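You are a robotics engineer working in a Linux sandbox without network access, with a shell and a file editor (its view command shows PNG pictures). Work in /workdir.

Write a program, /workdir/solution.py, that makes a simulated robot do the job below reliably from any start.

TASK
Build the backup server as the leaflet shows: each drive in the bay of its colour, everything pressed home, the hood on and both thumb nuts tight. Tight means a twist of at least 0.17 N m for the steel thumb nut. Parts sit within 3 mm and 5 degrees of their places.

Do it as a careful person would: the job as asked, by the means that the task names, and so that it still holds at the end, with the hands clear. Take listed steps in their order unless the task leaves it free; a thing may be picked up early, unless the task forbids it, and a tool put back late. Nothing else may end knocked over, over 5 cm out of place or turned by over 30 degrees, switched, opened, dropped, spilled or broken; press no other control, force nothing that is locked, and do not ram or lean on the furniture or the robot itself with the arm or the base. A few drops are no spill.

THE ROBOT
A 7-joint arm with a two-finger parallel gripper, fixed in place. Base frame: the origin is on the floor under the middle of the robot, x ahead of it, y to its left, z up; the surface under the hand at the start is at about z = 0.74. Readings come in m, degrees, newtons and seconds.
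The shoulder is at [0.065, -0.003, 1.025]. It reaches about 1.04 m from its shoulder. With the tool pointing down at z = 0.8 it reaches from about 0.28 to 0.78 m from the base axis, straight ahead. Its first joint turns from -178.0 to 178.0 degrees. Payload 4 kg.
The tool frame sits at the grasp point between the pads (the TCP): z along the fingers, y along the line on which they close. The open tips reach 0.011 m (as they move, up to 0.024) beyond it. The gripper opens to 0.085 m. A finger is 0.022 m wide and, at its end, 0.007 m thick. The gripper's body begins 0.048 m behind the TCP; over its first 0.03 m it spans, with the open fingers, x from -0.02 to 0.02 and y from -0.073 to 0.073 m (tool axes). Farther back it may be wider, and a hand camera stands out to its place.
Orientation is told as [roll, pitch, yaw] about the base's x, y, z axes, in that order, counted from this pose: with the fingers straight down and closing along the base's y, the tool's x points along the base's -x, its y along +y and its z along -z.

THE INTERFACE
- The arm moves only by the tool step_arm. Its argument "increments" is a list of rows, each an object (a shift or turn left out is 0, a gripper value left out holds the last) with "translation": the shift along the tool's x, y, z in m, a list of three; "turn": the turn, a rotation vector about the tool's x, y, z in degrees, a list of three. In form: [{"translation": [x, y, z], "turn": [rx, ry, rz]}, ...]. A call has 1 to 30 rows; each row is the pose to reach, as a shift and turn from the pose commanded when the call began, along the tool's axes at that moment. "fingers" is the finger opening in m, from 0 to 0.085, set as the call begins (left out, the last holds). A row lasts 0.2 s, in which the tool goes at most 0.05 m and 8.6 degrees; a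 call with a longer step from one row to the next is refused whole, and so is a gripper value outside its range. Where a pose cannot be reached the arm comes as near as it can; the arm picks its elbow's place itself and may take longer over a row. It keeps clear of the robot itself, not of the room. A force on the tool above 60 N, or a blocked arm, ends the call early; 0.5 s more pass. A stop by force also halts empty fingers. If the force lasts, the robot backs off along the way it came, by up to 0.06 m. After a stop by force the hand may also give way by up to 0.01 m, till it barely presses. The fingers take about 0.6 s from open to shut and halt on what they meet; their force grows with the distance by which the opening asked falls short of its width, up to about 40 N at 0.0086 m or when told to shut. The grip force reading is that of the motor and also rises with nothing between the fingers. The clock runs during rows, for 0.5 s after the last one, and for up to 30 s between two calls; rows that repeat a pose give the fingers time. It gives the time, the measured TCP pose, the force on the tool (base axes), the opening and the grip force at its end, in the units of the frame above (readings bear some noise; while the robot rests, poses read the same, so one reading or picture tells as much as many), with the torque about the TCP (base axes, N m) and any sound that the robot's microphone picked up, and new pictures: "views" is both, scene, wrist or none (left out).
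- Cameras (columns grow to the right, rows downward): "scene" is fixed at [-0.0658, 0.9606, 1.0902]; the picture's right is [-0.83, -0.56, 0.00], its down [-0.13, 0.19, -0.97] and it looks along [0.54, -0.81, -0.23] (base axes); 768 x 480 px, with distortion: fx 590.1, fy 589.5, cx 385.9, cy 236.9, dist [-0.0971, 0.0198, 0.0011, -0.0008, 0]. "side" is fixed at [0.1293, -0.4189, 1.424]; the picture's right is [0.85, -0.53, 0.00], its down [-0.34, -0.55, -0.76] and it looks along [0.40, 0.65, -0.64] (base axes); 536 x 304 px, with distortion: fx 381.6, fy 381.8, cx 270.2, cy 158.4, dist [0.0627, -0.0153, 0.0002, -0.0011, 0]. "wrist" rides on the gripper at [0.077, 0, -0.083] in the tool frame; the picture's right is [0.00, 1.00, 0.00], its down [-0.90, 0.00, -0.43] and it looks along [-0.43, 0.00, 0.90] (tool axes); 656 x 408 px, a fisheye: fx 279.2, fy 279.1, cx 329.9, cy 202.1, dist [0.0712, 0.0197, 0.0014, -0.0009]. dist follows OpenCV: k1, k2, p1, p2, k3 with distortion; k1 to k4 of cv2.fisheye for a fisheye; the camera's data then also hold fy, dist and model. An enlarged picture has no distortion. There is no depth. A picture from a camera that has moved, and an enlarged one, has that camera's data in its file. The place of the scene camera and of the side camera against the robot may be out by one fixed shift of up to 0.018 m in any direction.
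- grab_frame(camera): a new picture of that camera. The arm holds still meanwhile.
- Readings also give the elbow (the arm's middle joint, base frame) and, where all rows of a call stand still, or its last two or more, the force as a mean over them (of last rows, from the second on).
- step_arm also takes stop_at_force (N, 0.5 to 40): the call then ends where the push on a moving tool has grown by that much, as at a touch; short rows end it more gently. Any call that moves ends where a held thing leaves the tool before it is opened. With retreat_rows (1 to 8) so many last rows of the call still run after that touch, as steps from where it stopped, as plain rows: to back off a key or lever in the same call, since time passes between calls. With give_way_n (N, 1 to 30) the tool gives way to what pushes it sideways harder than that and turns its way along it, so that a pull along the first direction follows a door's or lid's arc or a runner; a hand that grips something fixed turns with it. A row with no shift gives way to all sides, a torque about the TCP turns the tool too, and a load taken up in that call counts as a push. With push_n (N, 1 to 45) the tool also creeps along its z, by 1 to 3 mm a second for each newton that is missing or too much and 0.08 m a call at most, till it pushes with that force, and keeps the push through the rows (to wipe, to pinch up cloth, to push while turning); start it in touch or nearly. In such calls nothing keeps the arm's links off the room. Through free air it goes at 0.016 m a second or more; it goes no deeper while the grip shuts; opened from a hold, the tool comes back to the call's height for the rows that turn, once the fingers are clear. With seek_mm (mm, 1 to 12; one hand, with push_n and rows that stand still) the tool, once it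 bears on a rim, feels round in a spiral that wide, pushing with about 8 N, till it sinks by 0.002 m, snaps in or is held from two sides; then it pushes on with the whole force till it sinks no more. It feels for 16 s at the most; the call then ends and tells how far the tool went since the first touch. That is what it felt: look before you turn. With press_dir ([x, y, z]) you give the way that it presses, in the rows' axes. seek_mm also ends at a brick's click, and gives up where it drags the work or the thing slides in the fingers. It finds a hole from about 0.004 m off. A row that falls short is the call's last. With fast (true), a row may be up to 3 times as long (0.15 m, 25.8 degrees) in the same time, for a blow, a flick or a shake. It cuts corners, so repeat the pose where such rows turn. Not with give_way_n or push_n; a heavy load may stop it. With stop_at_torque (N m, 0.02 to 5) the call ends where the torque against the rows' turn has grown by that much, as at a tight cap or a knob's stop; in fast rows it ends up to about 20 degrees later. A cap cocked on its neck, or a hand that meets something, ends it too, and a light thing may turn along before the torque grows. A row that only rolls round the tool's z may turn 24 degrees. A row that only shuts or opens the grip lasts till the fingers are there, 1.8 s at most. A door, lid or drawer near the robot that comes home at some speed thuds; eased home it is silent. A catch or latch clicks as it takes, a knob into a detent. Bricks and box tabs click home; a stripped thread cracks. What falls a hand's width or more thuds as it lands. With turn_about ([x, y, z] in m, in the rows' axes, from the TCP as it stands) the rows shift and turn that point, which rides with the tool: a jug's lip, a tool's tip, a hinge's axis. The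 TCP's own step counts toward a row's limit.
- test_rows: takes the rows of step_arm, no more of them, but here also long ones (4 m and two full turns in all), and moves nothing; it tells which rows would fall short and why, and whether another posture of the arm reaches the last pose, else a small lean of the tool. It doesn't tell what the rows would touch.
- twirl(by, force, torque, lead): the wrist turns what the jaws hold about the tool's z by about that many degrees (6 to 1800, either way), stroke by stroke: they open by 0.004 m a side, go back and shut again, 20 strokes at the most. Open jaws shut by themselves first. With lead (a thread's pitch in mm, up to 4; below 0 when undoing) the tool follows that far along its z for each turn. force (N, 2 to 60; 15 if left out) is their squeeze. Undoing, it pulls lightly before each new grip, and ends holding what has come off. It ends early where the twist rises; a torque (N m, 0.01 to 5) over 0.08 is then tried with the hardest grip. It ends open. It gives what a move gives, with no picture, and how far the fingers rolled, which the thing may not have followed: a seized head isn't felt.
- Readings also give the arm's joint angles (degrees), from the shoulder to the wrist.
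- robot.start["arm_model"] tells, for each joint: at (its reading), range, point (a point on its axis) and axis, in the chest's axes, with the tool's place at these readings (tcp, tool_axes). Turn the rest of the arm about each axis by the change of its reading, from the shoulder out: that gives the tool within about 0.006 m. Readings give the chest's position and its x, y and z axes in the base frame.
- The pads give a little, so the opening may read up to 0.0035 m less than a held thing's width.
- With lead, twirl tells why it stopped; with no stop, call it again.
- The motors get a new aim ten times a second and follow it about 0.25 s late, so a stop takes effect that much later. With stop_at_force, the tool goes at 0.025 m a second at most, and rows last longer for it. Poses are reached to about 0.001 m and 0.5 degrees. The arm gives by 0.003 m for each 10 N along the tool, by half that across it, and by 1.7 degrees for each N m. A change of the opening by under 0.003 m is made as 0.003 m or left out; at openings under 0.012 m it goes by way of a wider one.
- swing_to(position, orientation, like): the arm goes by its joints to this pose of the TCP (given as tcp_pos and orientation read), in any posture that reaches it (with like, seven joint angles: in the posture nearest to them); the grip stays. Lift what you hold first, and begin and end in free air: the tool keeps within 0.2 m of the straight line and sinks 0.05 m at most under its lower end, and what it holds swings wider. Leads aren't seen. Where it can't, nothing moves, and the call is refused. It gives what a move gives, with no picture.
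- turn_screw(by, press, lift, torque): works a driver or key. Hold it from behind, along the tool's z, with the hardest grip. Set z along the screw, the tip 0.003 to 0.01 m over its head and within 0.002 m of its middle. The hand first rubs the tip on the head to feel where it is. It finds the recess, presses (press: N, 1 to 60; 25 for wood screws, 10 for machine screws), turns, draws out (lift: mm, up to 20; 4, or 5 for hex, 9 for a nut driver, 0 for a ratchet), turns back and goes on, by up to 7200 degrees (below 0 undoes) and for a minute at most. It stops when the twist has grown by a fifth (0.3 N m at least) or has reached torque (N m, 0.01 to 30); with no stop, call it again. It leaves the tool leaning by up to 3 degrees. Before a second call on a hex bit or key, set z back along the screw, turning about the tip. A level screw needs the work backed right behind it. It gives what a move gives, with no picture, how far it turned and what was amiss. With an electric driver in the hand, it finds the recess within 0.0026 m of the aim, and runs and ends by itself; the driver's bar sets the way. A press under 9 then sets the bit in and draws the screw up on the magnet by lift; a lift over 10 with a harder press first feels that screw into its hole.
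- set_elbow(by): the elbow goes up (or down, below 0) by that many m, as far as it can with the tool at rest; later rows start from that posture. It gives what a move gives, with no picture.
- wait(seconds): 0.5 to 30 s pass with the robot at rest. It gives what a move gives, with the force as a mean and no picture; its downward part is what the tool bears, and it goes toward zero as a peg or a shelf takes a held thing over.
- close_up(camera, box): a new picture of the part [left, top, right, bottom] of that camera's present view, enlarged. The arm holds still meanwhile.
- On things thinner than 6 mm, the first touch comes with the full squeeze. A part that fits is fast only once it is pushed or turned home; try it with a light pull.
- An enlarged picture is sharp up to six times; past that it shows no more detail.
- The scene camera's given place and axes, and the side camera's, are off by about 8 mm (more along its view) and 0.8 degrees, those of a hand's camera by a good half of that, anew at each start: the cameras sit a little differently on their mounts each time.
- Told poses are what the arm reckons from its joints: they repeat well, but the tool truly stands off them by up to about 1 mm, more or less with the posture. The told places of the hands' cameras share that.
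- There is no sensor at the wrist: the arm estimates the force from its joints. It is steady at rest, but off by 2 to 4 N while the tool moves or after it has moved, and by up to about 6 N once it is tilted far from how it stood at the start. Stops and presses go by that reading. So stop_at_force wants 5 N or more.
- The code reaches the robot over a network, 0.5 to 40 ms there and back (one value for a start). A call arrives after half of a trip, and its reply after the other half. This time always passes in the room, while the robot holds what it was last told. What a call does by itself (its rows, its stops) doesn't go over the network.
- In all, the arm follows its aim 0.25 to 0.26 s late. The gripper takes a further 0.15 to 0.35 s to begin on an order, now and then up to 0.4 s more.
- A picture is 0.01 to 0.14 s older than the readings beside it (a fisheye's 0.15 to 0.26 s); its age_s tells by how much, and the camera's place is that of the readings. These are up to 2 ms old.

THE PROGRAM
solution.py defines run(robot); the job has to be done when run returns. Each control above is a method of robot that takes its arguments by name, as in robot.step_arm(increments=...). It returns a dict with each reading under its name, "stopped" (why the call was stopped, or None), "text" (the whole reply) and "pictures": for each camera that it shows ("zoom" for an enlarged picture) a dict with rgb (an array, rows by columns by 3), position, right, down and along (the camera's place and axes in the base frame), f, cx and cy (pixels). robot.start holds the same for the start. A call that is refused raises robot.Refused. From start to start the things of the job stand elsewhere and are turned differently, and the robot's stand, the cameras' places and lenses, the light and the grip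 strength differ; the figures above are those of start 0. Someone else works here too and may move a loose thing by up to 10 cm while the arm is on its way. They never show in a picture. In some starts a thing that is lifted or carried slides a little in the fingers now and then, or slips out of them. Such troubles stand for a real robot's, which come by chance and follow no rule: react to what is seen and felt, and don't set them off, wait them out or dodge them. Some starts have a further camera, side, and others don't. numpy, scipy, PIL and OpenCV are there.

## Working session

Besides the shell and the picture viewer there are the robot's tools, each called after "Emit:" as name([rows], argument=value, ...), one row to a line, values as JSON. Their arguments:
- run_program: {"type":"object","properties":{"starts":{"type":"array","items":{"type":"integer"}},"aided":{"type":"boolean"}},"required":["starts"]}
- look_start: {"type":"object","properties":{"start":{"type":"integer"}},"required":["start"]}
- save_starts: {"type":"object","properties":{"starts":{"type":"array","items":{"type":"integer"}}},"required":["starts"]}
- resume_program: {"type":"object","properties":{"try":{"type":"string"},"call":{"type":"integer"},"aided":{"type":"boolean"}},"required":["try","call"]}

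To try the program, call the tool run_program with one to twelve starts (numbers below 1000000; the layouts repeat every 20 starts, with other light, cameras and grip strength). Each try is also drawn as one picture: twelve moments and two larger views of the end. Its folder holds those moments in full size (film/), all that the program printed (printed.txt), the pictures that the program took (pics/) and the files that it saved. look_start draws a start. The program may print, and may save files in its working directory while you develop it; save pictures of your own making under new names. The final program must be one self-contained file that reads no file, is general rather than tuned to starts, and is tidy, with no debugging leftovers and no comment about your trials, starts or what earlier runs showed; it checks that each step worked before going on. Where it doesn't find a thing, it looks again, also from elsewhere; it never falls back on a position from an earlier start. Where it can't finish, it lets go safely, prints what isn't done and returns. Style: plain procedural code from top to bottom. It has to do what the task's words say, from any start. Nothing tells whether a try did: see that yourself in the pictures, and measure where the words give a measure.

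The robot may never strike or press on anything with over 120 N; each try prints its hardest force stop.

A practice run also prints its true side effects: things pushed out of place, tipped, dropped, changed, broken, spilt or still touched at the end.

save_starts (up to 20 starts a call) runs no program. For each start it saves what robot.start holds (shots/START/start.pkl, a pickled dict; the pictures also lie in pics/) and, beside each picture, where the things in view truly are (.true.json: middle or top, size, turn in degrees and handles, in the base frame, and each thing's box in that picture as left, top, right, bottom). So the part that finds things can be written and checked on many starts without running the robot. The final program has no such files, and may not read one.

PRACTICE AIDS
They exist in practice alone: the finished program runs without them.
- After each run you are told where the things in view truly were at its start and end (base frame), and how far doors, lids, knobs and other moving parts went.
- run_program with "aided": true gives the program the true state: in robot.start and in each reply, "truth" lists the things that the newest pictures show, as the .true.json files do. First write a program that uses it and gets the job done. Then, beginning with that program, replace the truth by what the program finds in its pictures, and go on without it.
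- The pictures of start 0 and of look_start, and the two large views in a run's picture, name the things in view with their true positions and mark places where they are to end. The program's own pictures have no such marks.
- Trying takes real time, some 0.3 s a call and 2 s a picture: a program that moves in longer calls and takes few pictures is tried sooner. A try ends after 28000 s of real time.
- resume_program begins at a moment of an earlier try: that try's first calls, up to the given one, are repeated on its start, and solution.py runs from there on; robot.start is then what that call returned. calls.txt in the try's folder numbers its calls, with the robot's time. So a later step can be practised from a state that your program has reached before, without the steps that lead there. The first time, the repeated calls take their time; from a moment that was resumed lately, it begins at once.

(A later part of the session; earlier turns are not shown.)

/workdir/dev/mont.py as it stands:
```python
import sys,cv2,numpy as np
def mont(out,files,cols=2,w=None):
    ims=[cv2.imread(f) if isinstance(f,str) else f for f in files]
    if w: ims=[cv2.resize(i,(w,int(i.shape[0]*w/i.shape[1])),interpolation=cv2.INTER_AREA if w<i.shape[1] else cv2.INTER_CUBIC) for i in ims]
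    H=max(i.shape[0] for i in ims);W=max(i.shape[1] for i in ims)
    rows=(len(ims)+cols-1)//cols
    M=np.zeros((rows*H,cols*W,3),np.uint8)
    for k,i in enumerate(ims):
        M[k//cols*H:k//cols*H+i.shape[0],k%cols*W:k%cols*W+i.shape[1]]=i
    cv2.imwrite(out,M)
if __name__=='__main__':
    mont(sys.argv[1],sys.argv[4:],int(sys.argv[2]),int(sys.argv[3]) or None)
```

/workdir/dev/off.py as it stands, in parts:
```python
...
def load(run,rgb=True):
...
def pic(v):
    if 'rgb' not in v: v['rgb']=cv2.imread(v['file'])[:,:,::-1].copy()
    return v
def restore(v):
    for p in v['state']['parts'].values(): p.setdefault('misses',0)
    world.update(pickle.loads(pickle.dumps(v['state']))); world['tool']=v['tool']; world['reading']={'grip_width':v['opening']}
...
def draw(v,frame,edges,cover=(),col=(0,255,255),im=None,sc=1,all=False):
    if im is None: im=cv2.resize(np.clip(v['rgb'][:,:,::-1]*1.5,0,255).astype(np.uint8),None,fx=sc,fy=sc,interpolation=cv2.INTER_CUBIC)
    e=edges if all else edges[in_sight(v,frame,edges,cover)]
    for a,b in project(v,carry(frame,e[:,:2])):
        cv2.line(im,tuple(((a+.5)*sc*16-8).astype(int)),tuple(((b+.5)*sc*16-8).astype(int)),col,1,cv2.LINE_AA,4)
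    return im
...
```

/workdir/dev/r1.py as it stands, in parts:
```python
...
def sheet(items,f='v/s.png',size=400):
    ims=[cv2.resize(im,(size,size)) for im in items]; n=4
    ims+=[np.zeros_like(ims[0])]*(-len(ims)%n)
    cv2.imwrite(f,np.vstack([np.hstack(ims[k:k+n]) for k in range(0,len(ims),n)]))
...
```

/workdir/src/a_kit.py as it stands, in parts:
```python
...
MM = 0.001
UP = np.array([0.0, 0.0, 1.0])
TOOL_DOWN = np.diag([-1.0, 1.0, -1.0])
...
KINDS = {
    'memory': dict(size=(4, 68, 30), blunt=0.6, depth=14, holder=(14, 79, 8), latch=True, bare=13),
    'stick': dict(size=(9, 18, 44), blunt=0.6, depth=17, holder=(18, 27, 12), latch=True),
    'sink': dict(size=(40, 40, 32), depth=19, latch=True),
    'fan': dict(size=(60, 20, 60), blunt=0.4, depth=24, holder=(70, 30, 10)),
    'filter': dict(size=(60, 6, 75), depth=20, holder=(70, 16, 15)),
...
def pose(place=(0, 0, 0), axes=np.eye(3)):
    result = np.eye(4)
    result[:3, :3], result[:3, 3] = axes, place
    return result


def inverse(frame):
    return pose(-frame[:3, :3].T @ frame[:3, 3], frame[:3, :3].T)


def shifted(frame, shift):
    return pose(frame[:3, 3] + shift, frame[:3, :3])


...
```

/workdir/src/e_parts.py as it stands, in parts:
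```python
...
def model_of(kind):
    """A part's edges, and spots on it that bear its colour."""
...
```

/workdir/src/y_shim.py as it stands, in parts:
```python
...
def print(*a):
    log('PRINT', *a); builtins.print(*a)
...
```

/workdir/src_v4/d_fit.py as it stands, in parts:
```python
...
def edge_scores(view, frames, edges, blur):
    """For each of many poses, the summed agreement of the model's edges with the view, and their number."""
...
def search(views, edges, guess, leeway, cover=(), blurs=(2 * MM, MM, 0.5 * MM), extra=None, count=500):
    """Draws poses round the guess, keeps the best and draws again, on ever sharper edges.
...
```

```bash
cd /workdir && cat > dev/ins.py <<'E'
import re,sys,glob,numpy as np,collections
rows=collections.defaultdict(list)
for f in sorted(glob.glob('runs/0[123]*/log.txt')):
    if f<'runs/019': continue
    L=open(f).read().split('\n')
    for i,l in enumerate(L):
        m=re.search(r'\[(\d+) .*INSERT (.*) (True|FAILED) fast (\w+) \[(.*)\]',l)
        if not m: continue
        j=i
        while j>0 and 'BRING_OVER' not in L[j]: j-=1
        e=re.search(r'ERR \[(.*?)\].*tilt (\S+)',L[j])
        steps=[]
        for s in L[j+1:i]:
            k=re.search(r'step_ increme=\d+ (.*?) ?t\d+ \[(.*?)\] \[.*?\] F \[(.*?)\]',s)
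            if k: steps.append((k.group(1),np.array(k.group(2).split(),float),'!' if 'as much as was' in s else '', 'S' if 'snap' in s else ''))
        if not steps: continue
        h=float(m.group(5).split()[2]); z0=steps[-1][1][2]-h
        tag=lambda o: 'seek' if 'seek' in o else 'p'+re.search(r'push_n=(\d+)',o).group(1) if 'push' in o else 's'+re.search(r'stop_at=(\d+)',o).group(1) if 'stop_at' in o else o
        kind=m.group(2).split()[-1]
        rows[kind].append((f.split('/')[1],m.group(1),e and np.array(e.group(1).split(),float),e and e.group(2),[(tag(o),p[2]-z0,a+b) for o,p,a,b in steps],m.group(3),m.group(4)))
for kind,R in rows.items():
    print('##',kind,len(R))
    first=[r[4][1][1] for r in R if len(r[4])>1 and r[4][1][0]=='s7' and r[4][1][2].startswith('!')]
    print('  stops of 2nd slide',len(first),np.round(np.percentile(first,[0,10,25,50,75,90,100]),1) if first else '')
    for r in R:
        odd=(r[2] is not None and np.linalg.norm(r[2])>2.5) or (kind!='nut' and any(s[0]=='seek' for s in r[4])) or r[5]!='True'
        if odd: print('  ',r[0],r[1],r[2],r[3],' '.join('%s:%.0f%s'%s for s in r[4]),r[5],r[6])
E
python dev/ins.py | cut -c1-200
```

```text
## memory 69
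  stops of 2nd slide 65 [ 6.6  6.8  7.   7.1  7.5  9.2 18.9]
   020_start15 50 [-0.2 -0.5 -0.4] 0/0 s12:14 s7:7! seek:6 p40:-1S p2:-1 True True
   020_start15 85 [ 0.  -1.3  3.9] 0/1 s12:13 s7:11! seek:9 p40:3S p2:3 True True
   020_start16 56 [  1.5   1.3 103.7] 0/12 s12:19 s7:19! seek:12 p40:10 p2:11 s15:20 s12:13 s7:-0 p40:-5 p2:-5 True False
   020_start16 108 [-0.8 -0.2 -0.4] 0/0 s12:14 s7:12! seek:12 p40:11 p2:11 s15:22 s12:12 s7:12! seek:10 p40:7 p2:5 True False
   020_start19 50 [ 0.5  0.4 -0.2] 0/0 s12:13 s7:7! seek:6 p40:-2S p2:-2 True True
   020_start19 76 [-0.2  0.5  0.5] 0/0 s12:13 s7:7! seek:6 p40:-1S p2:-1 True True
   020_start6 51 [ 0.2 -0.2  2.5] 0/1 s12:13 s7:9! seek:9 p40:-5S p2:-5 True True
   020_start6 77 [-0.1 -0.6  1. ] 0/0 s12:12 s7:8! seek:7 p40:-0S p2:-0 True True
   020_start9 50 [ 0.2 -0.3  0.2] 0/0 s12:13 s7:8! seek:7 p40:-0S p2:-0 True True
   020_start9 76 [-0.3  0.1  0.1] 0/0 s12:13 s7:6 seek:6 p40:-1S p2:-1 True True
   022_start47 271 [-0.5 -0.1  0. ] 0/0 s12:13 s7:7! seek:6 p40:-1S p2:-1 True True
   022_start48 204 [ 0.6 -1.8 -2.7] 1/7 s12:14 s7:9! seek:8 p40:5 p2:4 True False
   022_start53 71 [0.3 0.7 0. ] 0/0 s12:14 s7:7! seek:7 p40:-0S p2:-0 True True
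   023_start70 54 [-0.6  0.  -0.8] 0/0 s12:14 s7:7! seek:6 p18:3 p40:-1S p2:-1 True True
   023_start70 80 [-0.3  0.8 -0.3] 0/0 s12:13 s7:7! seek:7 p18:4 p40:-1S p2:-1 True True
   024_start67 56 [ 0.9 -0.1  3.7] 0/0 s12:13 s7:11! seek:10 p18:9 p40:2S p2:2 True True
   024_start67 82 [ 0.5 -1.  -0.2] 0/0 s12:13 s7:8! seek:7 p18:5 p40:-1S p2:-1 True True
   024_start68 54 [-0.   0.8 -1. ] 0/0 s12:13 s7:8! seek:7 p18:5 p40:-0S p2:-0 True True
   024_start68 80 [ 0.3 -0.2 -0.9] 0/0 s12:13 s7:8! seek:6 p18:5 p40:-1S p2:-1 True True
   024_start69 54 [-0.2  0.6 -0.7] 0/0 s12:13 s7:6 seek:6 p18:5 p40:-1S p2:-1 True True
   024_start69 80 [ 0.1  0.7 -1. ] 0/0 s12:13 s7:7! seek:7 p18:5 p40:-0S p2:-0 True True
   024_start71 56 [0.1 0.2 0.4] 0/1 s12:13 s7:7! seek:7 p18:5 p40:-1S p2:-1 True True
   024_start71 82 [ 0.3 -0.6  0.4] 0/0 s12:13 s7:7! seek:7 p18:5 p40:-1S p2:-1 True True
   024_start72 54 [ 0.5  0.  -0.1] 0/0 s12:13 s7:7! seek:7 p18:5 p40:-1S p2:-1 True True
   024_start72 80 [-0.2  0.8 -0.6] 0/1 s12:13 s7:8! seek:6 p18:3 p40:-1S p2:-1 True True
   024_start73 56 [ 0.3  1.2 -0.3] 0/0 s12:13 s7:7! seek:6 p18:5 p40:-1S p2:-1 True True
   024_start73 82 [0.3 0.4 0. ] 0/0 s12:14 s7:7! seek:6 p18:5 p40:-1S p2:-1 True True
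   024_start74 54 [0.2 1.2 0.1] 0/0 s12:13 s7:7! seek:6 p18:5 p40:-1S p2:-1 True True
   024_start74 93 [-0.4  1.2  0.5] 0/1 s12:13 s7:8! seek:6 p18:4 p40:-1S p2:-1 True True
   024_start76 54 [-0.3 -0.9  0.7] 0/1 s12:14 s7:8! seek:7 p18:5 p40:-0S p2:-0 True True
   024_start76 80 [-0.3 -1.2  0.6] 0/0 s12:12 s7:7! seek:7 p18:5 p40:-0S p2:-0 True True
   025_start81 54 [ 0.  -0.6 -0.1] 0/0 s12:13 s7:8! seek:7 p18:5 p40:-0S p2:-0 True True
   025_start81 80 [ 0.6 -0.3 -0.3] 0/0 s12:13 s7:7! seek:6 p18:4 p40:-1S p2:-1 True True
   025_start83 56 [-0.4  1.  -0.8] 0/0 s12:14 s7:7! seek:7 p18:5 p40:-0S p2:-0 True True
   025_start83 82 [-0.1  0.4 -0.5] 0/0 s12:13 s7:8! seek:6 p18:5 p40:-0S p2:-0 True True
   025_start86 54 [ 0.2 -0.7  1.1] 0/0 s12:13 s7:7! seek:6 p18:3 p40:-1S p2:-1 True True
   025_start86 97 [-0.2 -0.1  0.7] 0/0 s12:13 s7:7! seek:6 p18:4 p40:-1S p2:-1 True True
   025_start87 56 [-0.1 -0.  -1.5] 0/0 s12:13 s7:7! seek:6 p18:5 p40:-1S p2:-1 True True
   025_start87 82 [-0.2  0.5 -0.8] 0/1 s12:14 s7:7! seek:7 p18:5 p40:-1S p2:-1 True True
   025_start89 54 [ 0.4 -0.1 -0.1] 0/0 s12:13 s7:7! seek:6 p18:5 p40:-1S p2:-1 True True
   025_start89 80 [0.7 0.  0.1] 0/1 s12:14 s7:7! seek:7 p18:5 p40:-0S p2:-0 True True
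   025_start97 56 [-0.1 -0.6  0.2] 0/0 s12:12 s7:7! seek:7 p18:5 p40:-1S p2:-0 True True
   025_start97 82 [ 0.8 -0.7  0.2] 0/0 s12:13 s7:7! seek:6 p18:4 p40:-1S p2:-1 True True
   025_start98 54 [-0.1  0.2 -0.6] 0/0 s12:13 s7:7! seek:6 p18:4 p40:-1S p2:-1 True True
   025_start98 80 [-0.4  0.1 -0.7] 0/0 s12:13 s7:7! seek:7 p18:5 p40:-1S p2:-1 True True
   025_start99 54 [ 0.6 -1.2 -0.3] 0/0 s12:13 s7:7! seek:7 p18:5 p40:-0S p2:-0 True True
   025_start99 89 [ 0.3 -1.3 -0.4] 0/0 s12:13 s7:7! seek:6 p18:5 p40:-1S p2:-1 True True
   028_start100 56 [-0.3 -0.  -0.2] 0/0 s12:12 s7:7! seek:7 p18:5 p40:-0S p2:-0 True True
   028_start100 82 [ 0.4  0.3 -0.2] 0/0 s12:13 s7:7! seek:7 p18:5 p40:-0S p2:-0 True True
   028_start105 54 [0.4 0.2 1.1] 0/0 s12:13 s7:7! seek:6 p18:4 p40:-1S p2:-1 True True
   028_start105 80 [-0.2 -0.2  4.9] 0/0 s12:13 s7:11! seek:11 p18:8 p40:3S p2:3 True True
   028_start109 54 [ 0.6  0.3 -0.2] 0/0 s12:13 s7:7! seek:7 p18:5 p40:-0S p2:-0 True True
   028_start109 80 [ 0.5  0.2 -0.2] 0/0 s12:13 s7:7! seek:2 p18:2 p40:-4S p2:-4 True True
   028_start111 54 [1.1 0.2 1.1] 0/0 s12:12 s7:7! seek:7 p18:5 p40:-0S p2:-0 True True
   028_start111 80 [ 0.9 -0.2  0.4] 0/0 s12:13 s7:7! seek:7 p18:5 p40:-1S p2:-1 True True
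   032_start0 78 [0.6 0.  3.3] 0/0 s12:14 s7:10! seek:10 p18:7 p40:2S p2:2 True True
   032_start0 142 [-0.2 -0.7  1. ] 0/0 s12:13 s7:7! seek:7 p18:5 p40:-0S p2:-0 True True
   032_start15 74 [ 0.1 -1.   0.7] 0/0 s12:14 s7:7! seek:6 p18:4 p40:-1S p2:-1 True True
   032_start15 149 [ 0.4 -0.1  0.2] 0/0 s12:13 s7:7! seek:7 p18:5 p40:-0S p2:-0 True True
   032_start19 186 [0.4 0.2 0.1] 0/0 s12:13 s7:7! seek:6 p18:5 p40:-1S p2:-1 True True
   032_start2 78 [-0.3 -1.1 -0. ] 0/0 s12:13 s7:7! seek:7 p18:5 p40:-1S p2:-1 True True
   032_start2 126 [-0.4 -0.7  0.6] 0/0 s12:13 s7:7! seek:7 p18:4 p40:-0S p2:-0 True True
   032_start3 78 [ 0.2 -0.6  0.7] 0/0 s12:13 s7:7! seek:6 p18:4 p40:-1S p2:-1 True True
   032_start3 126 [ 0.1 -0.5 -0. ] 0/0 s12:13 s7:7! seek:6 p18:3 p40:-1S p2:-1 True True
   032_start4 74 [-0.4 -0.2 -0.1] 0/0 s12:14 s7:7! seek:6 p18:4 p40:-1S p2:-1 True True
   032_start4 120 [-0.4 -0.4  0.2] 0/0 s12:13 s7:7! seek:5 p18:5 p40:-1S p2:-1 True True
   032_start6 289 [ 0.6 -0.3  0.6] 0/1 s12:13 s7:7! seek:6 p18:4 p40:-1S p2:-1 True True
## stick 36
  stops of 2nd slide 36 [ 4.5  4.8  5.   6.1  7.5  9.2 11.3]
   020_start6 112 [ 0.4 -0.2  0.1] 0/0 s12:16 s7:9! seek:5 p40:-1S p2:-1 True True
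   022_start48 382 [ 0.8  0.1 -0.6] 0/0 s12:17 s7:10! seek:5 p40:-0S p2:-0 True True
   025_start86 123 [-0.4 -0.2  0.4] 0/1 s12:17 s7:9! seek:5 p18:4 p40:-0S p2:-0 True True
   025_start97 108 [ 0.6 -0.2  0.7] 0/1 s12:17 s7:11! seek:5 p18:4 p40:-1S p2:-0 True True
   028_start100 107 [-0.4  0.2 -0.8] 0/1 s12:17 s7:10! seek:3 p18:-0S p2:-0 True True
   032_start6 337 [-0.2 -0.7  0.3] 0/0 s12:17 s7:9! seek:5 p18:4 p40:-0S p2:-0 True True
## sink 35
  stops of 2nd slide 18 [1.1 1.3 1.3 3.9 6.8 7.3 7.7]
   020_start6 138 [0.1 0.3 4.5] 0/0 s12:10 s7:6! seek:6 p40:-5S p2:-5 True True
   024_start69 135 [-0.9 -0.1 -0.6] 0/0 s12:10 s7:4! seek:2 p18:1 p40:-2S p2:-2 True True
   024_start72 132 [ 0.9 -0.1  3.4] 0/1 s12:11 s7:5! seek:5 p18:4S p40:-7 p2:-7 True True
   024_start73 147 [-0.7  0.6  1.9] 0/0 s12:10 s7:3 seek:3 p18:3 p40:-5S p2:-5 True True
   028_start100 149 [0.6 0.1 2.8] 0/0 s12:10 s7:4! seek:4 p18:4 p40:-5S p2:-5 True True
   032_start15 257 [ 0.2 -0.5  4.9] 0/3 s12:12 s7:7! seek:7 p18:6 p40:-2S p2:-2 True True
   032_start4 246 [4.2 0.3 3.4] 0/89 s12:10 s7:8! seek:8 p18:7 p40:-4 p2:-4 True False
   032_start4 286 [ 5.  -0.3  3.6] 0/90 s12:11 s7:7! seek:7 p18:7 p40:-4 p2:-3 True False
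   032_start4 312 [ 4.6 -0.4  2.7] 0/89 s12:10 s7:7! seek:7 p18:7 p40:-6 p2:-5 True False
   032_start4 338 [ 4.6 -0.1  2.2] 0/90 s12:11 s7:6! seek:7 p18:6 p40:-5 p2:-5 True False
   032_start4 364 [4.4 0.5 3.1] 0/88 s12:10 s7:7! seek:6 p18:6 p40:-2 p2:-2 True False
## fan 38
  stops of 2nd slide 37 [ 6.1 10.7 11.6 13.7 14.5 16.3 25.4]
   020_start15 178 [ 0.3 -0.7  9.9] 0/1 s12:25 s7:23! seek:18 p40:9 p2:9 True False
   025_start81 167 [-0.1 -0.5 12.5] 0/1 s12:26 s7:23! seek:17 p18:12 p40:11 p2:11 True False
   025_start87 158 [-0.8  0.4  2.9] 0/0 s12:23 s7:18! seek:13 p18:12 p40:4 p2:4 True False
   028_start105 176 [-0.5  1.1  0.9] 0/0 s12:23 s7:15! seek:10 p18:9 p40:0 p2:0 True True
   032_start15 311 [ 0.3 -0.6 16.4] 0/1 s12:30 s7:25! seek:20 p18:20 p2:20 s15:25 s12:25 s7:21! seek:16 p18:16 p2:16 s15:22 FAILED False
   032_start21 713 [-1.  24.3 -2.7] 0/47 s12:24 s7:11! p18:-6 p40:-13 p2:-14 True False
## filter 35
  stops of 2nd slide 28 [ 3.1  4.1  7.8 10.6 11.4 13.5 19.7]
   024_start74 223 [-0.4  0.5 10.8] 0/1 s12:24 s7:20! seek:11 p18:10 p40:10 p2:9 True False
   032_start15 405 [ 0.1 -0.1  3.5] 0/0 s12:23 s7:4! p18:4 p40:3 p2:4 True False
## drive 177
  stops of 2nd slide 79 [ 0.8  1.1  1.2  1.3  4.4 19.9 25.4]
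   020_start19 211 [-1.2 -0.4  0.3] 0/1 s12:33 s7:25! seek:1 p40:0S p2:0 True True
   024_start67 388 [ 0.3 -0.2  2.8] 0/0 s12:33 s7:5! p18:4 p40:3S p2:3 True True
   024_start72 210 [-0.1  0.2 -0.4] 0/0 s12:33 s7:25! seek:1 p18:1 p40:0S p2:0 True True
   024_start72 235 [0.2 0.7 3.8] 0/0 s12:34 s7:6! p18:6 p40:5S p2:5 True True
   024_start74 307 [0.2 0.5 6.8] 0/0 s12:32 s7:8! p18:8 p40:7S p2:7 True True
   025_start87 235 [-1.   0.3 15.8] 0/0 s12:32 s7:18! p18:17 p2:18 True False
   028_start105 277 [-0.2 -0.   6.3] 0/0 s12:34 s7:6! p18:6 p40:5S p2:5 True True
   028_start105 301 [-0.1  0.2  7.5] 0/0 s12:34 s7:8! p18:6S p2:6 True True
   028_start105 326 [0.  0.6 5.7] 0/0 s12:33 s7:6! p18:6 p40:5S p2:5 True True
   028_start109 208 [ 0.7 -0.3  3.2] 0/1 s12:33 s7:4! p18:4 p40:2S p2:2 True True
   028_start109 258 [0.4 0.5 6.7] 0/1 s12:33 s7:8! p18:8 p40:6S p2:6 True True
   032_start0 588 [ 0.4 -0.4  8.8] 0/0 s12:33 s7:9! p18:9 p40:8S p2:8 True True
   032_start15 679 [-0.1 -1.   4.6] 0/0 s12:33 s7:5! p18:5 p40:4S p2:4 True True
   032_start15 748 [-0.3 -0.8 20.6] 0/0 s12:33 s7:22! p18:21 p2:22 True False
   032_start19 418 [-3.5 -0.3 -3.3] 0/4 s12:33 s7:23! p18:20 p2:21 True False
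   032_start19 443 [ 6.4  0.1 -6.1] 0/64 s12:33 s7:-0 p18:-4 p40:-4 p2:-4 True False
   032_start21 1258 [ 1.3 -0.5 -0.9] 0/2 s12:33 s7:25! seek:0 p18:-0 p40:-2S p2:-2 True True
   032_start3 590 [-1.5  0.3 18.9] 0/0 s12:33 s7:20! p18:19 p2:20 True False
   032_start6 582 [-1.1 -0.3  5.4] 0/0 s12:33 s7:6! p18:6 p40:5S p2:5 True True
## hood 47
  stops of 2nd slide 12 [ 69.6 115.9 116.6 118.9 123.3 132.3 133.8]
   020_start6 367 [0.2 0.1 0.1] 0/0 s12:141 s7:24 s7:10! seek:1 p40:0 p2:0 True False
   020_start9 331 [-3.4 -1.   2.4] 12/11 s12:134 FAILED False
   022_start47 822 [-0.2 -0.8  0.3] 0/1 s12:141 s7:24 s7:12! seek:1 p40:-0 p2:-0 True False
   022_start48 772 [ 0.2 -0.7 -4.9] 0/1 s12:141 s7:23 s7:6! p40:-4 p2:-4 True False
   022_start52 845 [ 0.2  0.9 -0.6] 0/0 s12:142 s7:22 s7:12! seek:3 p40:-0 p2:-0 True False
   022_start53 1100 [0.  1.  0.5] 0/0 s12:142 s7:23 s7:17! seek:13 p40:12 p2:12 s15:20 s12:144 s7:23 s7:14! seek:12 p40:11 p2:12 s15:23 FAILED False
   022_start53 1123 [-0.4  0.1  0.5] 0/0 s12:141 s7:23 s7:15! seek:14 p40:9 p2:9 True False
   022_start53 1165 [-0.9 -0.9  1.7] 0/1 s12:141 s7:23 s7:16! seek:12 p40:12 p2:12 s15:21 s12:141 s7:24 s7:13! seek:10 p40:6 p2:6 True False
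   022_start53 1207 [-0.4 -0.8  1.7] 0/1 s12:141 s7:24 s7:17! seek:15 p40:13 p2:13 s15:21 s12:143 s7:25 s7:17! seek:7 p40:6 p2:6 True False
   022_start53 1232 [0.5 1.7 2.2] 0/1 s12:140 s7:24 s7:18! seek:14 p40:7 p2:7 True False
   022_start53 1257 [-0.9 -0.   0.2] 0/1 s12:141 s7:23 s7:16! seek:10 p40:10 p2:10 True False
   024_start68 347 [-0.1  0.4 -0.6] 0/0 s12:141 s7:24 s7:11! seek:0 p18:0 p40:-0 p2:-0 True True
   024_start69 342 [-0.2  1.   0.4] 0/0 s12:139 s7:116! seek:38 p18:36 p2:39 s15:51 s12:139 s7:44! seek:35 p18:29 p2:29 s15:44 FAILED False
   024_start69 370 [-0.2  0.3 -0.3] 0/0 s12:140 s7:118! seek:45 p18:34 p2:34 s15:47 s12:141 s7:126! seek:48 p18:34 p2:37 s15:48 FAILED False
   024_start69 398 [-0.9  1.7 -4.3] 0/1 s12:140 s7:116! seek:41 p18:36 p2:38 s15:50 s12:140 s7:112! seek:34 p18:32 p2:33 s15:46 FAILED False
   024_start69 433 [-1.2  1.6 -4.1] 0/2 s12:139 s7:70! seek:26 p18:25 p2:25 s15:39 s12:140 s7:43! seek:29 p18:24 p2:24 s15:39 FAILED False
   024_start69 461 [-0.1  0.6 -0.5] 0/0 s12:140 s7:132! seek:54 p18:31 p2:30 s15:42 s12:142 s7:43! seek:28 p18:26 p2:26 s15:42 FAILED False
   024_start69 489 [-0.6  0.5 -1.8] 0/1 s12:140 s7:117! seek:41 p18:28 p2:28 s15:41 s12:140 s7:125! seek:45 p18:28 p2:30 s15:43 FAILED False
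   024_start69 517 [-0.7  1.2  0. ] 0/1 s12:139 s7:119! seek:43 p18:39 p2:40 s15:54 s12:139 s7:74! seek:38 p18:28 p2:28 s15:44 FAILED False
   024_start69 545 [-0.  -0.5 -0.5] 0/0 s12:140 s7:119! seek:42 p18:40 p2:41 s15:54 s12:139 s7:119! seek:41 p18:38 p2:39 s15:52 FAILED False
   024_start69 573 [-0.   1.  -0.5] 0/0 s12:141 s7:119! seek:41 p18:27 p2:27 s15:42 s12:140 s7:42! seek:28 p18:26 p2:26 s15:42 FAILED False
   024_start69 601 [-0.6 -1.3  1.2] 0/1 s12:140 s7:131! seek:54 p18:33 p2:36 s15:48 s12:140 s7:124! seek:43 p18:36 p2:38 s15:51 FAILED False
   024_start69 629 [-1.  -0.7  1.6] 0/1 s12:140 s7:121! seek:43 p18:37 p2:39 s15:52 s12:140 s7:124! seek:44 p18:29 p2:29 s15:43 FAILED False
   024_start69 657 [-1.1 -1.9  2.2] 0/2 s12:141 s7:134! seek:56 p18:38 p2:41 s15:54 s12:140 s7:41! seek:34 p18:29 p2:29 s15:44 FAILED False
   024_start71 341 [-0.3 -0.4  0.1] 0/0 s12:141 s7:24 s7:12! seek:4 p18:4 p40:-1 p2:-1 True True
   024_start72 335 [ 0.4 -0.3  5.3] 0/1 s12:140 s7:24 s7:14! seek:8 p18:6 p40:6 p2:6 True False
   024_start73 347 [ 0.3  1.2 -0.6] 0/0 s12:142 s7:24 s7:13! seek:5 p18:5 p40:-1 p2:-1 True True
   024_start74 389 [0.  1.  0.4] 0/0 s12:142 s7:23 s7:13! seek:2 p18:-0 p40:-1 p2:-1 True True
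   024_start76 356 [ 0.2 -1.3  2.9] 0/1 s12:141 s7:24 s7:18! seek:4 p18:3 p40:2 p2:2 True True
   025_start81 387 [-0.1 -0.1  0.3] 0/0 s12:141 s7:23 s7:11! seek:0 p18:-0 p2:-0 True True
   025_start83 331 [-0.9  0.8 -0.1] 0/0 s12:141 s7:23 s7:12! seek:7 p18:4 p40:0 p2:1 True True
   025_start86 348 [-0.2 -0.4  0.3] 0/0 s12:142 s7:23 s7:11! seek:4 p18:4 p40:-0 p2:-0 True True
   025_start87 370 [-0.1 -0.2  1.8] 0/0 s12:142 s7:23 s7:15! seek:8 p18:7 p40:2 p2:2 True True
   025_start89 325 [0.5 1.1 0.7] 0/0 s12:142 s7:25 s7:13! seek:6 p18:2 p2:2 True True
   025_start97 330 [-0.1 -0.4  4.9] 0/0 s12:142 s7:23 s7:16! seek:6 p18:5 p40:4 p2:4 True False
   025_start99 333 [-0.1 -0.8  0. ] 0/0 s12:142 s7:24 s7:12! seek:5 p18:0 p2:0 True True
   028_start100 348 [ 0.1 -0.1 -0.5] 0/0 s12:141 s7:24 s7:11! seek:4 p18:0 p2:1 True True
   028_start105 350 [-0.5  0.5  1.3] 0/0 s12:141 s7:24 s7:12! seek:1 p18:1 p2:1 True True
   028_start109 332 [ 0.5  1.4 -0.3] 0/0 s12:142 s7:24 s7:12! seek:1 p18:1 p2:1 True True
   028_start111 335 [1.4 2.2 0.8] 0/2 s12:141 s7:23 s7:13! seek:7 p18:1 p2:1 True True
   032_start0 632 [ 0.4  2.9 -2.1] 0/2 s12:142 s7:23 s7:15! seek:-0 p18:-2 p40:-3 p2:-3 True False
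   032_start2 512 [-0.3 -0.5  0.5] 0/0 s12:141 s7:23 s7:19! seek:9 p18:9 p40:6 p2:6 True False
## nut 60
  stops of 2nd slide 58 [ 5.2  5.4  5.6  6.1  9.5 10.  16. ]
   022_start53 1327 [-0.2 -0.4 -0.1] 0/1 s12:16 s7:16! seek:16 p2:16 s15:25 s12:16 s7:16! seek:16 p2:16 s15:25 FAILED False
   022_start53 1357 [ 0.1 -0.5 -0.1] 0/0 s12:16 s7:16! seek:15 p2:16 s15:25 s12:16 s7:16! seek:16 p2:16 s15:25 FAILED False
   022_start53 1409 [-0.2  0.7 -0.4] 0/1 s12:16 s7:16! seek:16 p2:16 s15:26 s12:16 s7:16! seek:15 p2:15 s15:26 FAILED False
   022_start53 1439 [-0.1  0.3  0.3] 0/1 s12:16 s7:16! seek:16 p2:16 s15:25 s12:15 s7:15! seek:16 p2:16 s15:22 FAILED False
   024_start76 385 [-1.8  1.1  1.7] 0/1 s12:15 s7:11! seek:7 p2:7 s15:18 s12:15 s7:11! seek:6 p2:6 True False
   030_start100 573 [ 0.1  0.6 -4.3] 0/179 s12:15 s7:6! seek:-4 p2:-4 True False
   030_start100 596 [ 0.4  0.2 -5. ] 0/180 s12:15 s7:5! seek:-5 p2:-5 True False
   030_start100 632 [-0.7 -0.1 -4.2] 0/180 s12:15 s7:-1 seek:-4 p2:-4 True False
   030_start100 655 [-0.3  0.  -3.6] 0/180 s12:14 s7:6! seek:-4 p2:-4 True False
```

```bash
cd /workdir && cat > dev/h0.py <<'E'
# collect hover views with the believed pose of the held part and the truth
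exec(open('/workdir/dev/off.py').read())
import re
out=[]
for f in sorted(glob.glob('runs/0[23]*/log.txt')):
    run=os.path.dirname(f)
    if not os.path.exists(run+'/views.pkl') or run<'runs/022': continue
    try: V=load(run,False)
    except Exception as e: print(run,e); continue
    L=open(f).read().split('\n')
    byc={v['call']:v for v in V}
    for i,l in enumerate(L):
        m=re.search(r'\[(\d+) .*BRING_OVER_SEAT (.*) True ERR \[(.*?)\] dyaw (\S+) tilt (\S+)',l)
        if not m: continue
        v=byc.get(int(m.group(1)))
        if v is None or 'state' not in v: continue
        name=m.group(2); st=v['state']; part=st['parts'][name]
        # held: from the tool at the grip (the reading after fingers=0.0)
        j=i
        while j>0 and 'fingers=0.0 ' not in L[j]: j-=1
        k=re.search(r't\d+ \[(.*?)\] \[(.*?)\]',L[j])
        tool=pose(np.array(k.group(1).split(),float)*MM,Rotation.from_euler('xyz',eval(k.group(2)),degrees=True).as_matrix()@TOOL_DOWN)
        held=inverse(tool)@part['pose']; held[1,3]=0
        out.append(dict(run=run,call=v['call'],name=name,kind=part['kind'],view={k:x for k,x in v.items() if k!='rgb'},held=held,err=np.array(m.group(3).split(),float),tilt=m.group(5)))
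pickle.dump(out,open('v/hover.pkl','wb')); print(len(out))
E
python dev/h0.py
cat > dev/h1.py <<'E'
exec(open('/workdir/dev/r1.py').read().split("if __name__")[0])
C=pickle.load(open('v/hover.pkl','rb')); load(C[0]['run'],False)
ims=[]
for kind in ('memory','stick','sink','fan','filter','drive','hood','nut'):
    cs=sorted([c for c in C if c['kind']==kind and abs(c['err'][1])<3 and int(c['tilt'].split('/')[1])<10],key=lambda c:-c['err'][2])
    c=cs[0]; v=pic(c['view']); restore(v); fr=v['tool']@c['held']
    im=draw(v,fr,model_of(kind)[0],all=False); im=draw(v,shifted(fr,-c['err']*MM),model_of(kind)[0],col=(0,0,255),im=im)
    ims.append(im); print(kind,c['run'],c['call'],c['err'])
sheet(ims,size=480)
E
python dev/h1.py
```

```text
441
memory runs/028_start105 74 [-0.2 -0.2  4.9]
stick runs/028_start105 100 [ 0.6 -0.1  1.5]
sink runs/032_start15 251 [ 0.2 -0.5  4.9]
fan runs/032_start15 299 [ 0.3 -0.6 16.4]
filter runs/024_start74 217 [-0.4  0.5 10.8]
drive runs/032_start15 744 [-0.3 -0.8 20.6]
hood runs/024_start72 328 [ 0.4 -0.3  5.3]
nut runs/028_start105 370 [-0.   0.1  1.9]
```

View /workdir/v/s.png

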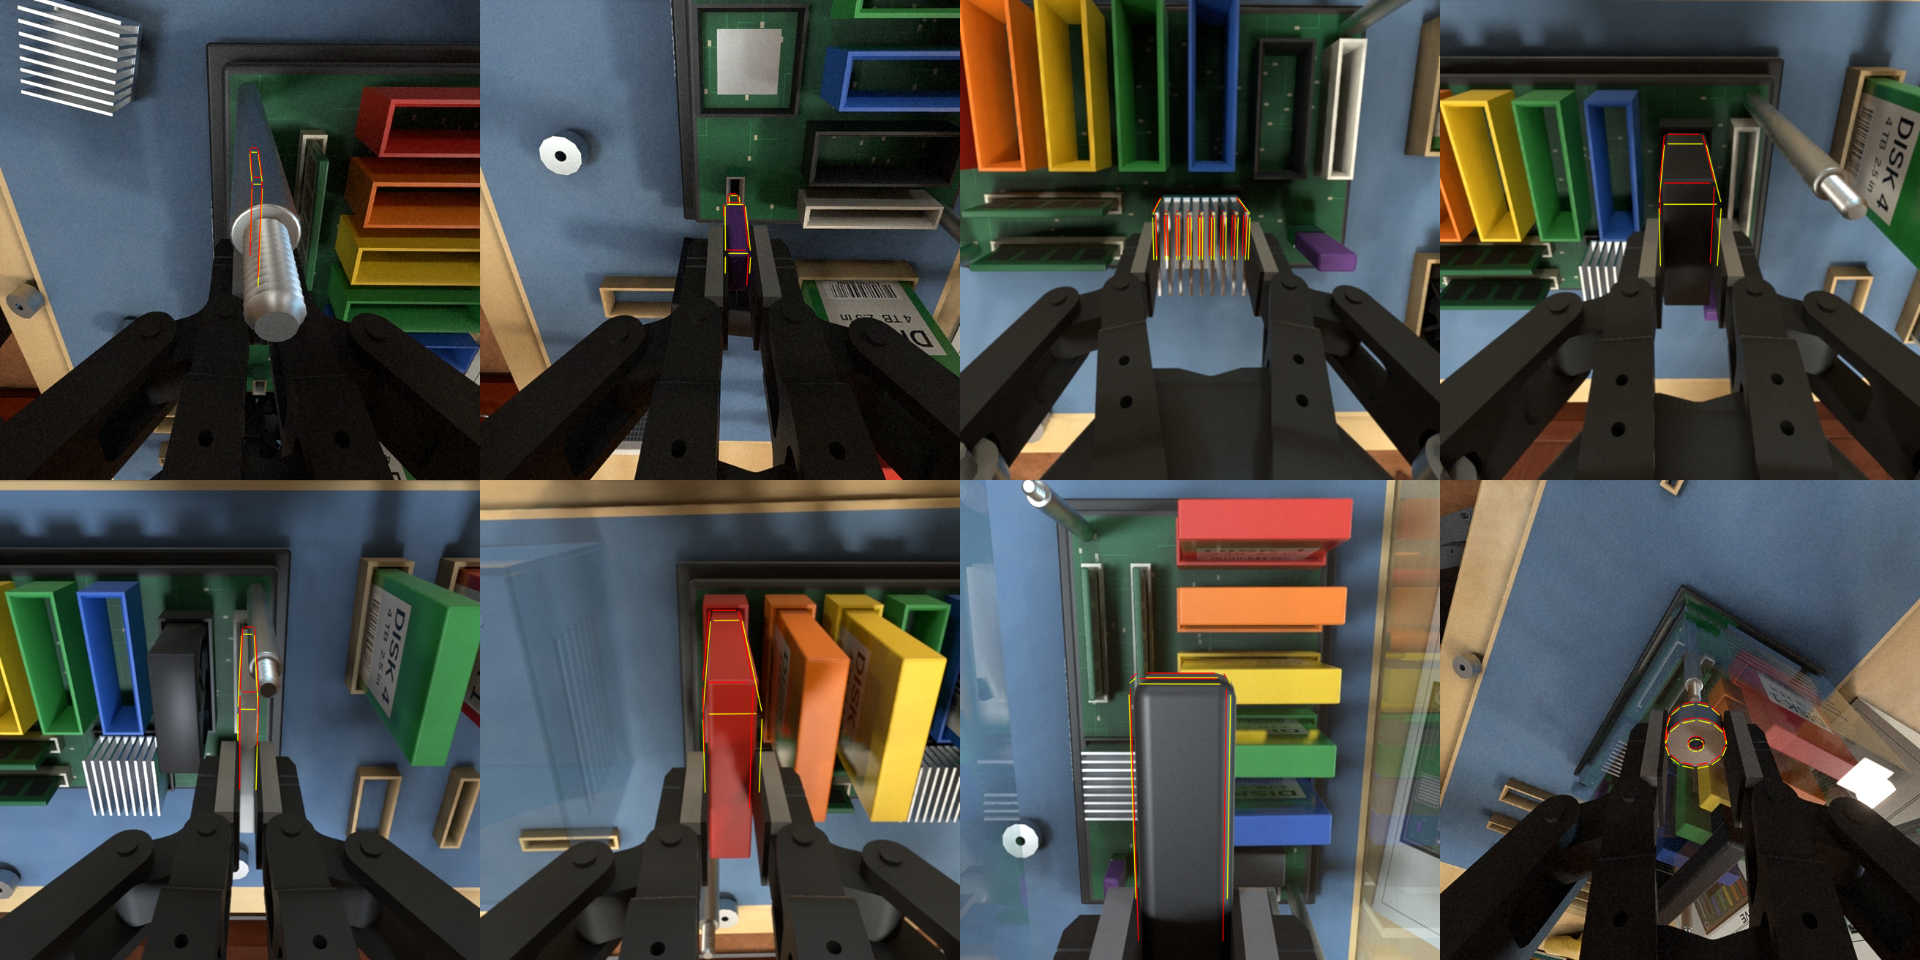

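```bash
cd /workdir && cat > dev/h2.py <<'E'
exec(open('/workdir/dev/r1.py').read().split("if __name__")[0])
C=pickle.load(open('v/hover.pkl','rb')); load(C[0]['run'],False)
def slid_by(view, kind, frame):
    edges = model_of(kind)[0]
    drops = np.arange(-2, KINDS[kind]['depth']+2, 0.5) * MM
    sides=np.array([-.8,-.4,0,.4,.8])*MM
    frames = np.array([shifted(frame, -UP * drop+view['tool'][:3,1]*s) for drop in drops for s in sides])
    sums=0
    along = np.abs(edges[:, 1] - edges[:, 0]).argmax(1)
    out=[]
    for axis in set(along):
        total, number = edge_scores(view, frames, edges[along==axis], 0.4 * MM)
        out.append(total/(number+1))
    sc=np.sum(out,0).reshape(len(drops),-1).max(1)
    return drops,sc
res=[]
for c in C:
    if c['kind'] in ('nut',): continue
    if abs(c['err'][1])>3 or int(c['tilt'].split('/')[1])>10 and c['kind']!='fan': continue
    v=pic(dict(c['view'])); restore(v); fr=v['tool']@c['held']
    d,sc=slid_by(v,c['kind'],fr)
    res.append((c['kind'],c['run'],c['call'],c['err'][2],d*1e3,sc))
pickle.dump(res,open('v/h2.pkl','wb'))
for kind in ('memory','stick','sink','fan','filter','drive','hood'):
    R=[r for r in res if r[0]==kind]
    e=np.array([r[4][np.argmax(r[5]-0.01*r[4])]-r[3] for r in R])
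    print(kind,len(R),'median %.1f'%np.median(e),'p5/p95',np.round(np.percentile(e,[5,95]),1),'bad',[(r[1][5:],r[2],r[3],round(x+r[3],1),round(r[5].max(),2)) for r,x in zip(R,e) if abs(x)>2.5][:12])
E
time python dev/h2.py
```

```text
memory 57 median 1.3 p5/p95 [-2.4  5.8] bad [('024_start69', 74, np.float64(-1.0), np.float64(3.5), np.float32(0.41)), ('024_start73', 76, np.float64(0.0), np.float64(6.0), np.float32(0.26)), ('024_start74', 87, np.float64(0.5), np.float64(10.0), np.float32(0.35)), ('024_start76', 74, np.float64(0.6), np.float64(-2.0), np.float32(0.25)), ('025_start81', 48, np.float64(-0.1), np.float64(2.5), np.float32(1.03)), ('025_start83', 76, np.float64(-0.5), np.float64(3.0), np.float32(0.9)), ('025_start86', 91, np.float64(0.7), np.float64(6.5), np.float32(0.6)), ('025_start97', 76, np.float64(0.2), np.float64(5.0), np.float32(0.44)), ('025_start98', 74, np.float64(-0.7), np.float64(3.5), np.float32(0.55)), ('032_start0', 136, np.float64(1.0), np.float64(-2.0), np.float32(0.27)), ('032_start15', 143, np.float64(0.2), np.float64(9.5), np.float32(0.58)), ('032_start2', 72, np.float64(-0.0), np.float64(3.0), np.float32(1.08))]
stick 32 median -0.2 p5/p95 [-1.3  1.6] bad []
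sink 26 median 1.2 p5/p95 [-0.1  2.8] bad [('024_start68', 141, np.float64(-0.6), np.float64(2.0), np.float32(1.5)), ('024_start73', 141, np.float64(1.9), np.float64(5.0), np.float32(1.28)), ('025_start81', 136, np.float64(-0.2), np.float64(2.5), np.float32(1.26)), ('025_start97', 128, np.float64(0.2), np.float64(3.0), np.float32(1.2))]
fan 33 median 1.3 p5/p95 [-1.6  3.5] bad [('024_start67', 240, np.float64(-0.6), np.float64(2.0), np.float32(0.96)), ('024_start68', 167, np.float64(-0.8), np.float64(3.5), np.float32(1.02)), ('024_start69', 155, np.float64(-0.5), np.float64(3.0), np.float32(1.24)), ('024_start72', 152, np.float64(-0.6), np.float64(2.0), np.float32(1.04)), ('025_start81', 161, np.float64(12.5), np.float64(16.0), np.float32(1.07)), ('025_start87', 152, np.float64(2.9), np.float64(6.0), np.float32(1.17)), ('028_start100', 169, np.float64(-0.7), np.float64(2.0), np.float32(1.08)), ('028_start109', 154, np.float64(0.4), np.float64(4.0), np.float32(1.23))]
filter 31 median 0.6 p5/p95 [-1.5  2.4] bad [('025_start98', 200, np.float64(-0.4), np.float64(3.5), np.float32(0.89))]
drive 155 median 0.7 p5/p95 [-1.8  3. ] bad [('022_start48', 678, np.float64(-0.5), np.float64(2.5), np.float32(1.39)), ('024_start68', 267, np.float64(-1.3), np.float64(2.5), np.float32(1.42)), ('024_start68', 292, np.float64(1.1), np.float64(4.0), np.float32(1.42)), ('024_start69', 230, np.float64(-1.0), np.float64(2.5), np.float32(1.06)), ('024_start72', 280, np.float64(-0.8), np.float64(3.5), np.float32(1.17)), ('024_start76', 263, np.float64(0.0), np.float64(3.0), np.float32(1.2)), ('025_start98', 248, np.float64(-0.9), np.float64(2.0), np.float32(1.2)), ('025_start98', 323, np.float64(-0.6), np.float64(2.0), np.float32(1.28)), ('025_start99', 205, np.float64(-0.8), np.float64(2.0), np.float32(1.3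)), ('028_start100', 244, np.float64(-0.2), np.float64(2.5), np.float32(1.21)), ('028_start105', 321, np.float64(5.7), np.float64(3.0), np.float32(1.43)), ('028_start109', 253, np.float64(6.7), np.float64(1.5), np.float32(1.12))]
hood 43 median 0.1 p5/p95 [-3.9 12.2] bad [('022_start48', 767, np.float64(-4.9), np.float64(8.5), np.float32(0.87)), ('022_start53', 1152, np.float64(1.7), np.float64(-2.0), np.float32(1.23)), ('022_start53', 1226, np.float64(2.2), np.float64(-1.0), np.float32(1.18)), ('022_start53', 1251, np.float64(0.2), np.float64(3.0), np.float32(1.15)), ('024_start69', 421, np.float64(-4.1), np.float64(1.5), np.float32(0.52)), ('024_start69', 449, np.float64(-0.5), np.float64(3.0), np.float32(0.52)), ('024_start69', 477, np.float64(-1.8), np.float64(1.5), np.float32(0.52)), ('024_start69', 645, np.float64(2.2), np.float64(-2.0), np.float32(0.56)), ('024_start71', 334, np.float64(0.1), np.float64(13.0), np.float32(0.81)), ('024_start72', 328, np.float64(5.3), np.float64(-0.5), np.float32(1.07)), ('024_start76', 349, np.float64(2.9), np.float64(-1.0), np.float32(0.97)), ('025_start87', 363, np.float64(1.8), np.float64(-2.0), np.float32(0.8))]
real	0m35.497s
user	0m30.781s
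sys	0m4.073s
```

```bash
cd /workdir && cat > dev/lift.py <<'E'
import re,glob,numpy as np,collections
rows=collections.defaultdict(list); ins=collections.defaultdict(list)
F=lambda s: np.array(eval(re.search(r' F (\[.*?\])',s).group(1)))
for f in sorted(glob.glob('runs/0[23]*/log.txt')):
    L=[l for l in open(f).read().split('\n')]
    for i,l in enumerate(L):
        m=re.search(r'PICK_UP (.*) ok',l)
        if m and 'stop_at=20' in L[i-1] and 'fingers=0.0 ' in L[i-2]:
            rows[m.group(1).split()[-1]].append((F(L[i-1])[2]-F(L[i-3])[2] if ' F [' in L[i-3] else np.nan,F(L[i-1])[2],f[5:-8],l.split()[0]))
        m=re.search(r'INSERT (.*) (True|FAILED)',l)
        if m:
            j=i
            while j>0 and 'BRING_OVER' not in L[j]: j-=1
            k=j
            while k>0 and ' F [' not in L[k]: k-=1
            for s in L[j:i]:
                if 'stop_at=15' in s and ' F [' in s: ins[m.group(1).split()[-1]].append((round(F(s)[2]-F(L[k])[2],1),f[5:-8],s.split()[0]))
for k,R in rows.items():
    a=np.array([r[:2] for r in R]); print(k,len(R),'diff',np.round(np.nanpercentile(a[:,0],[0,2,50,98,100]),1),'abs',np.round(np.nanpercentile(a[:,1],[0,2,50,98,100]),1),sorted(R)[0][2:])
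for k,R in ins.items(): print(k,[(float(a),b,c) for a,b,c in sorted(R)[:6]],np.median([r[0] for r in R]))
E
python dev/lift.py
```

```text
memory 101 diff [-4.6 -4.1 -1.2  1.3  1.9] abs [-3.5 -3.1 -0.9  1.8  2.8] ('032_start21', '[45')
stick 49 diff [-3.6 -3.4 -1.3  2.2  3.8] abs [-3.2 -2.5 -0.7  1.6  1.8] ('032_start0', '[275')
sink 60 diff [-9.6 -4.8 -1.8  0.9  1.2] abs [-4.5 -4.1 -1.4  1.3  1.8] ('024_start67', '[212')
fan 51 diff [-16.2  -6.4  -1.8   0.9   1.1] abs [-12.8  -3.6  -1.3   1.6   2.3] ('032_start15', '[343')
filter 53 diff [-5.6 -4.1 -1.4  1.3  1.3] abs [-6.2 -5.4 -0.8  1.6  3.7] ('022_start53', '[758')
drive 225 diff [-7.2 -5.8 -3.1 -0.5  0.4] abs [-6.7 -5.4 -2.5  0.1  1.2] ('032_start21', '[1230')
hood 49 diff [-8.8 -8.7 -6.2 -3.4 -3.4] abs [-10.1  -8.3  -5.9  -3.6  -2.5] ('032_start0', '[623')
nut 91 diff [-4.2 -3.9 -2.   1.1  1.6] abs [-4.7 -3.9 -1.4  0.5  0.7] ('032_start0', '[657')
memory [(0.0, '020_start16', '[103'), (0.7, '020_start16', '[52')] 0.35
hood [(-3.1, '022_start53', '[1201'), (-2.3, '024_start69', '[539'), (-2.1, '024_start69', '[364'), (-2.1, '024_start69', '[601'), (-2.0, '024_start69', '[370'), (-1.9, '024_start69', '[623')] -0.75
nut [(-1.7, '022_start53', '[1357'), (-1.6, '022_start53', '[1434'), (-0.7, '022_start53', '[1327'), (-0.3, '022_start53', '[1352'), (0.0, '022_start53', '[1409'), (0.3, '022_start53', '[1404')] 0.0
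fan [(-12.8, '032_start15', '[305'), (-12.8, '032_start15', '[311')] -12.8
```

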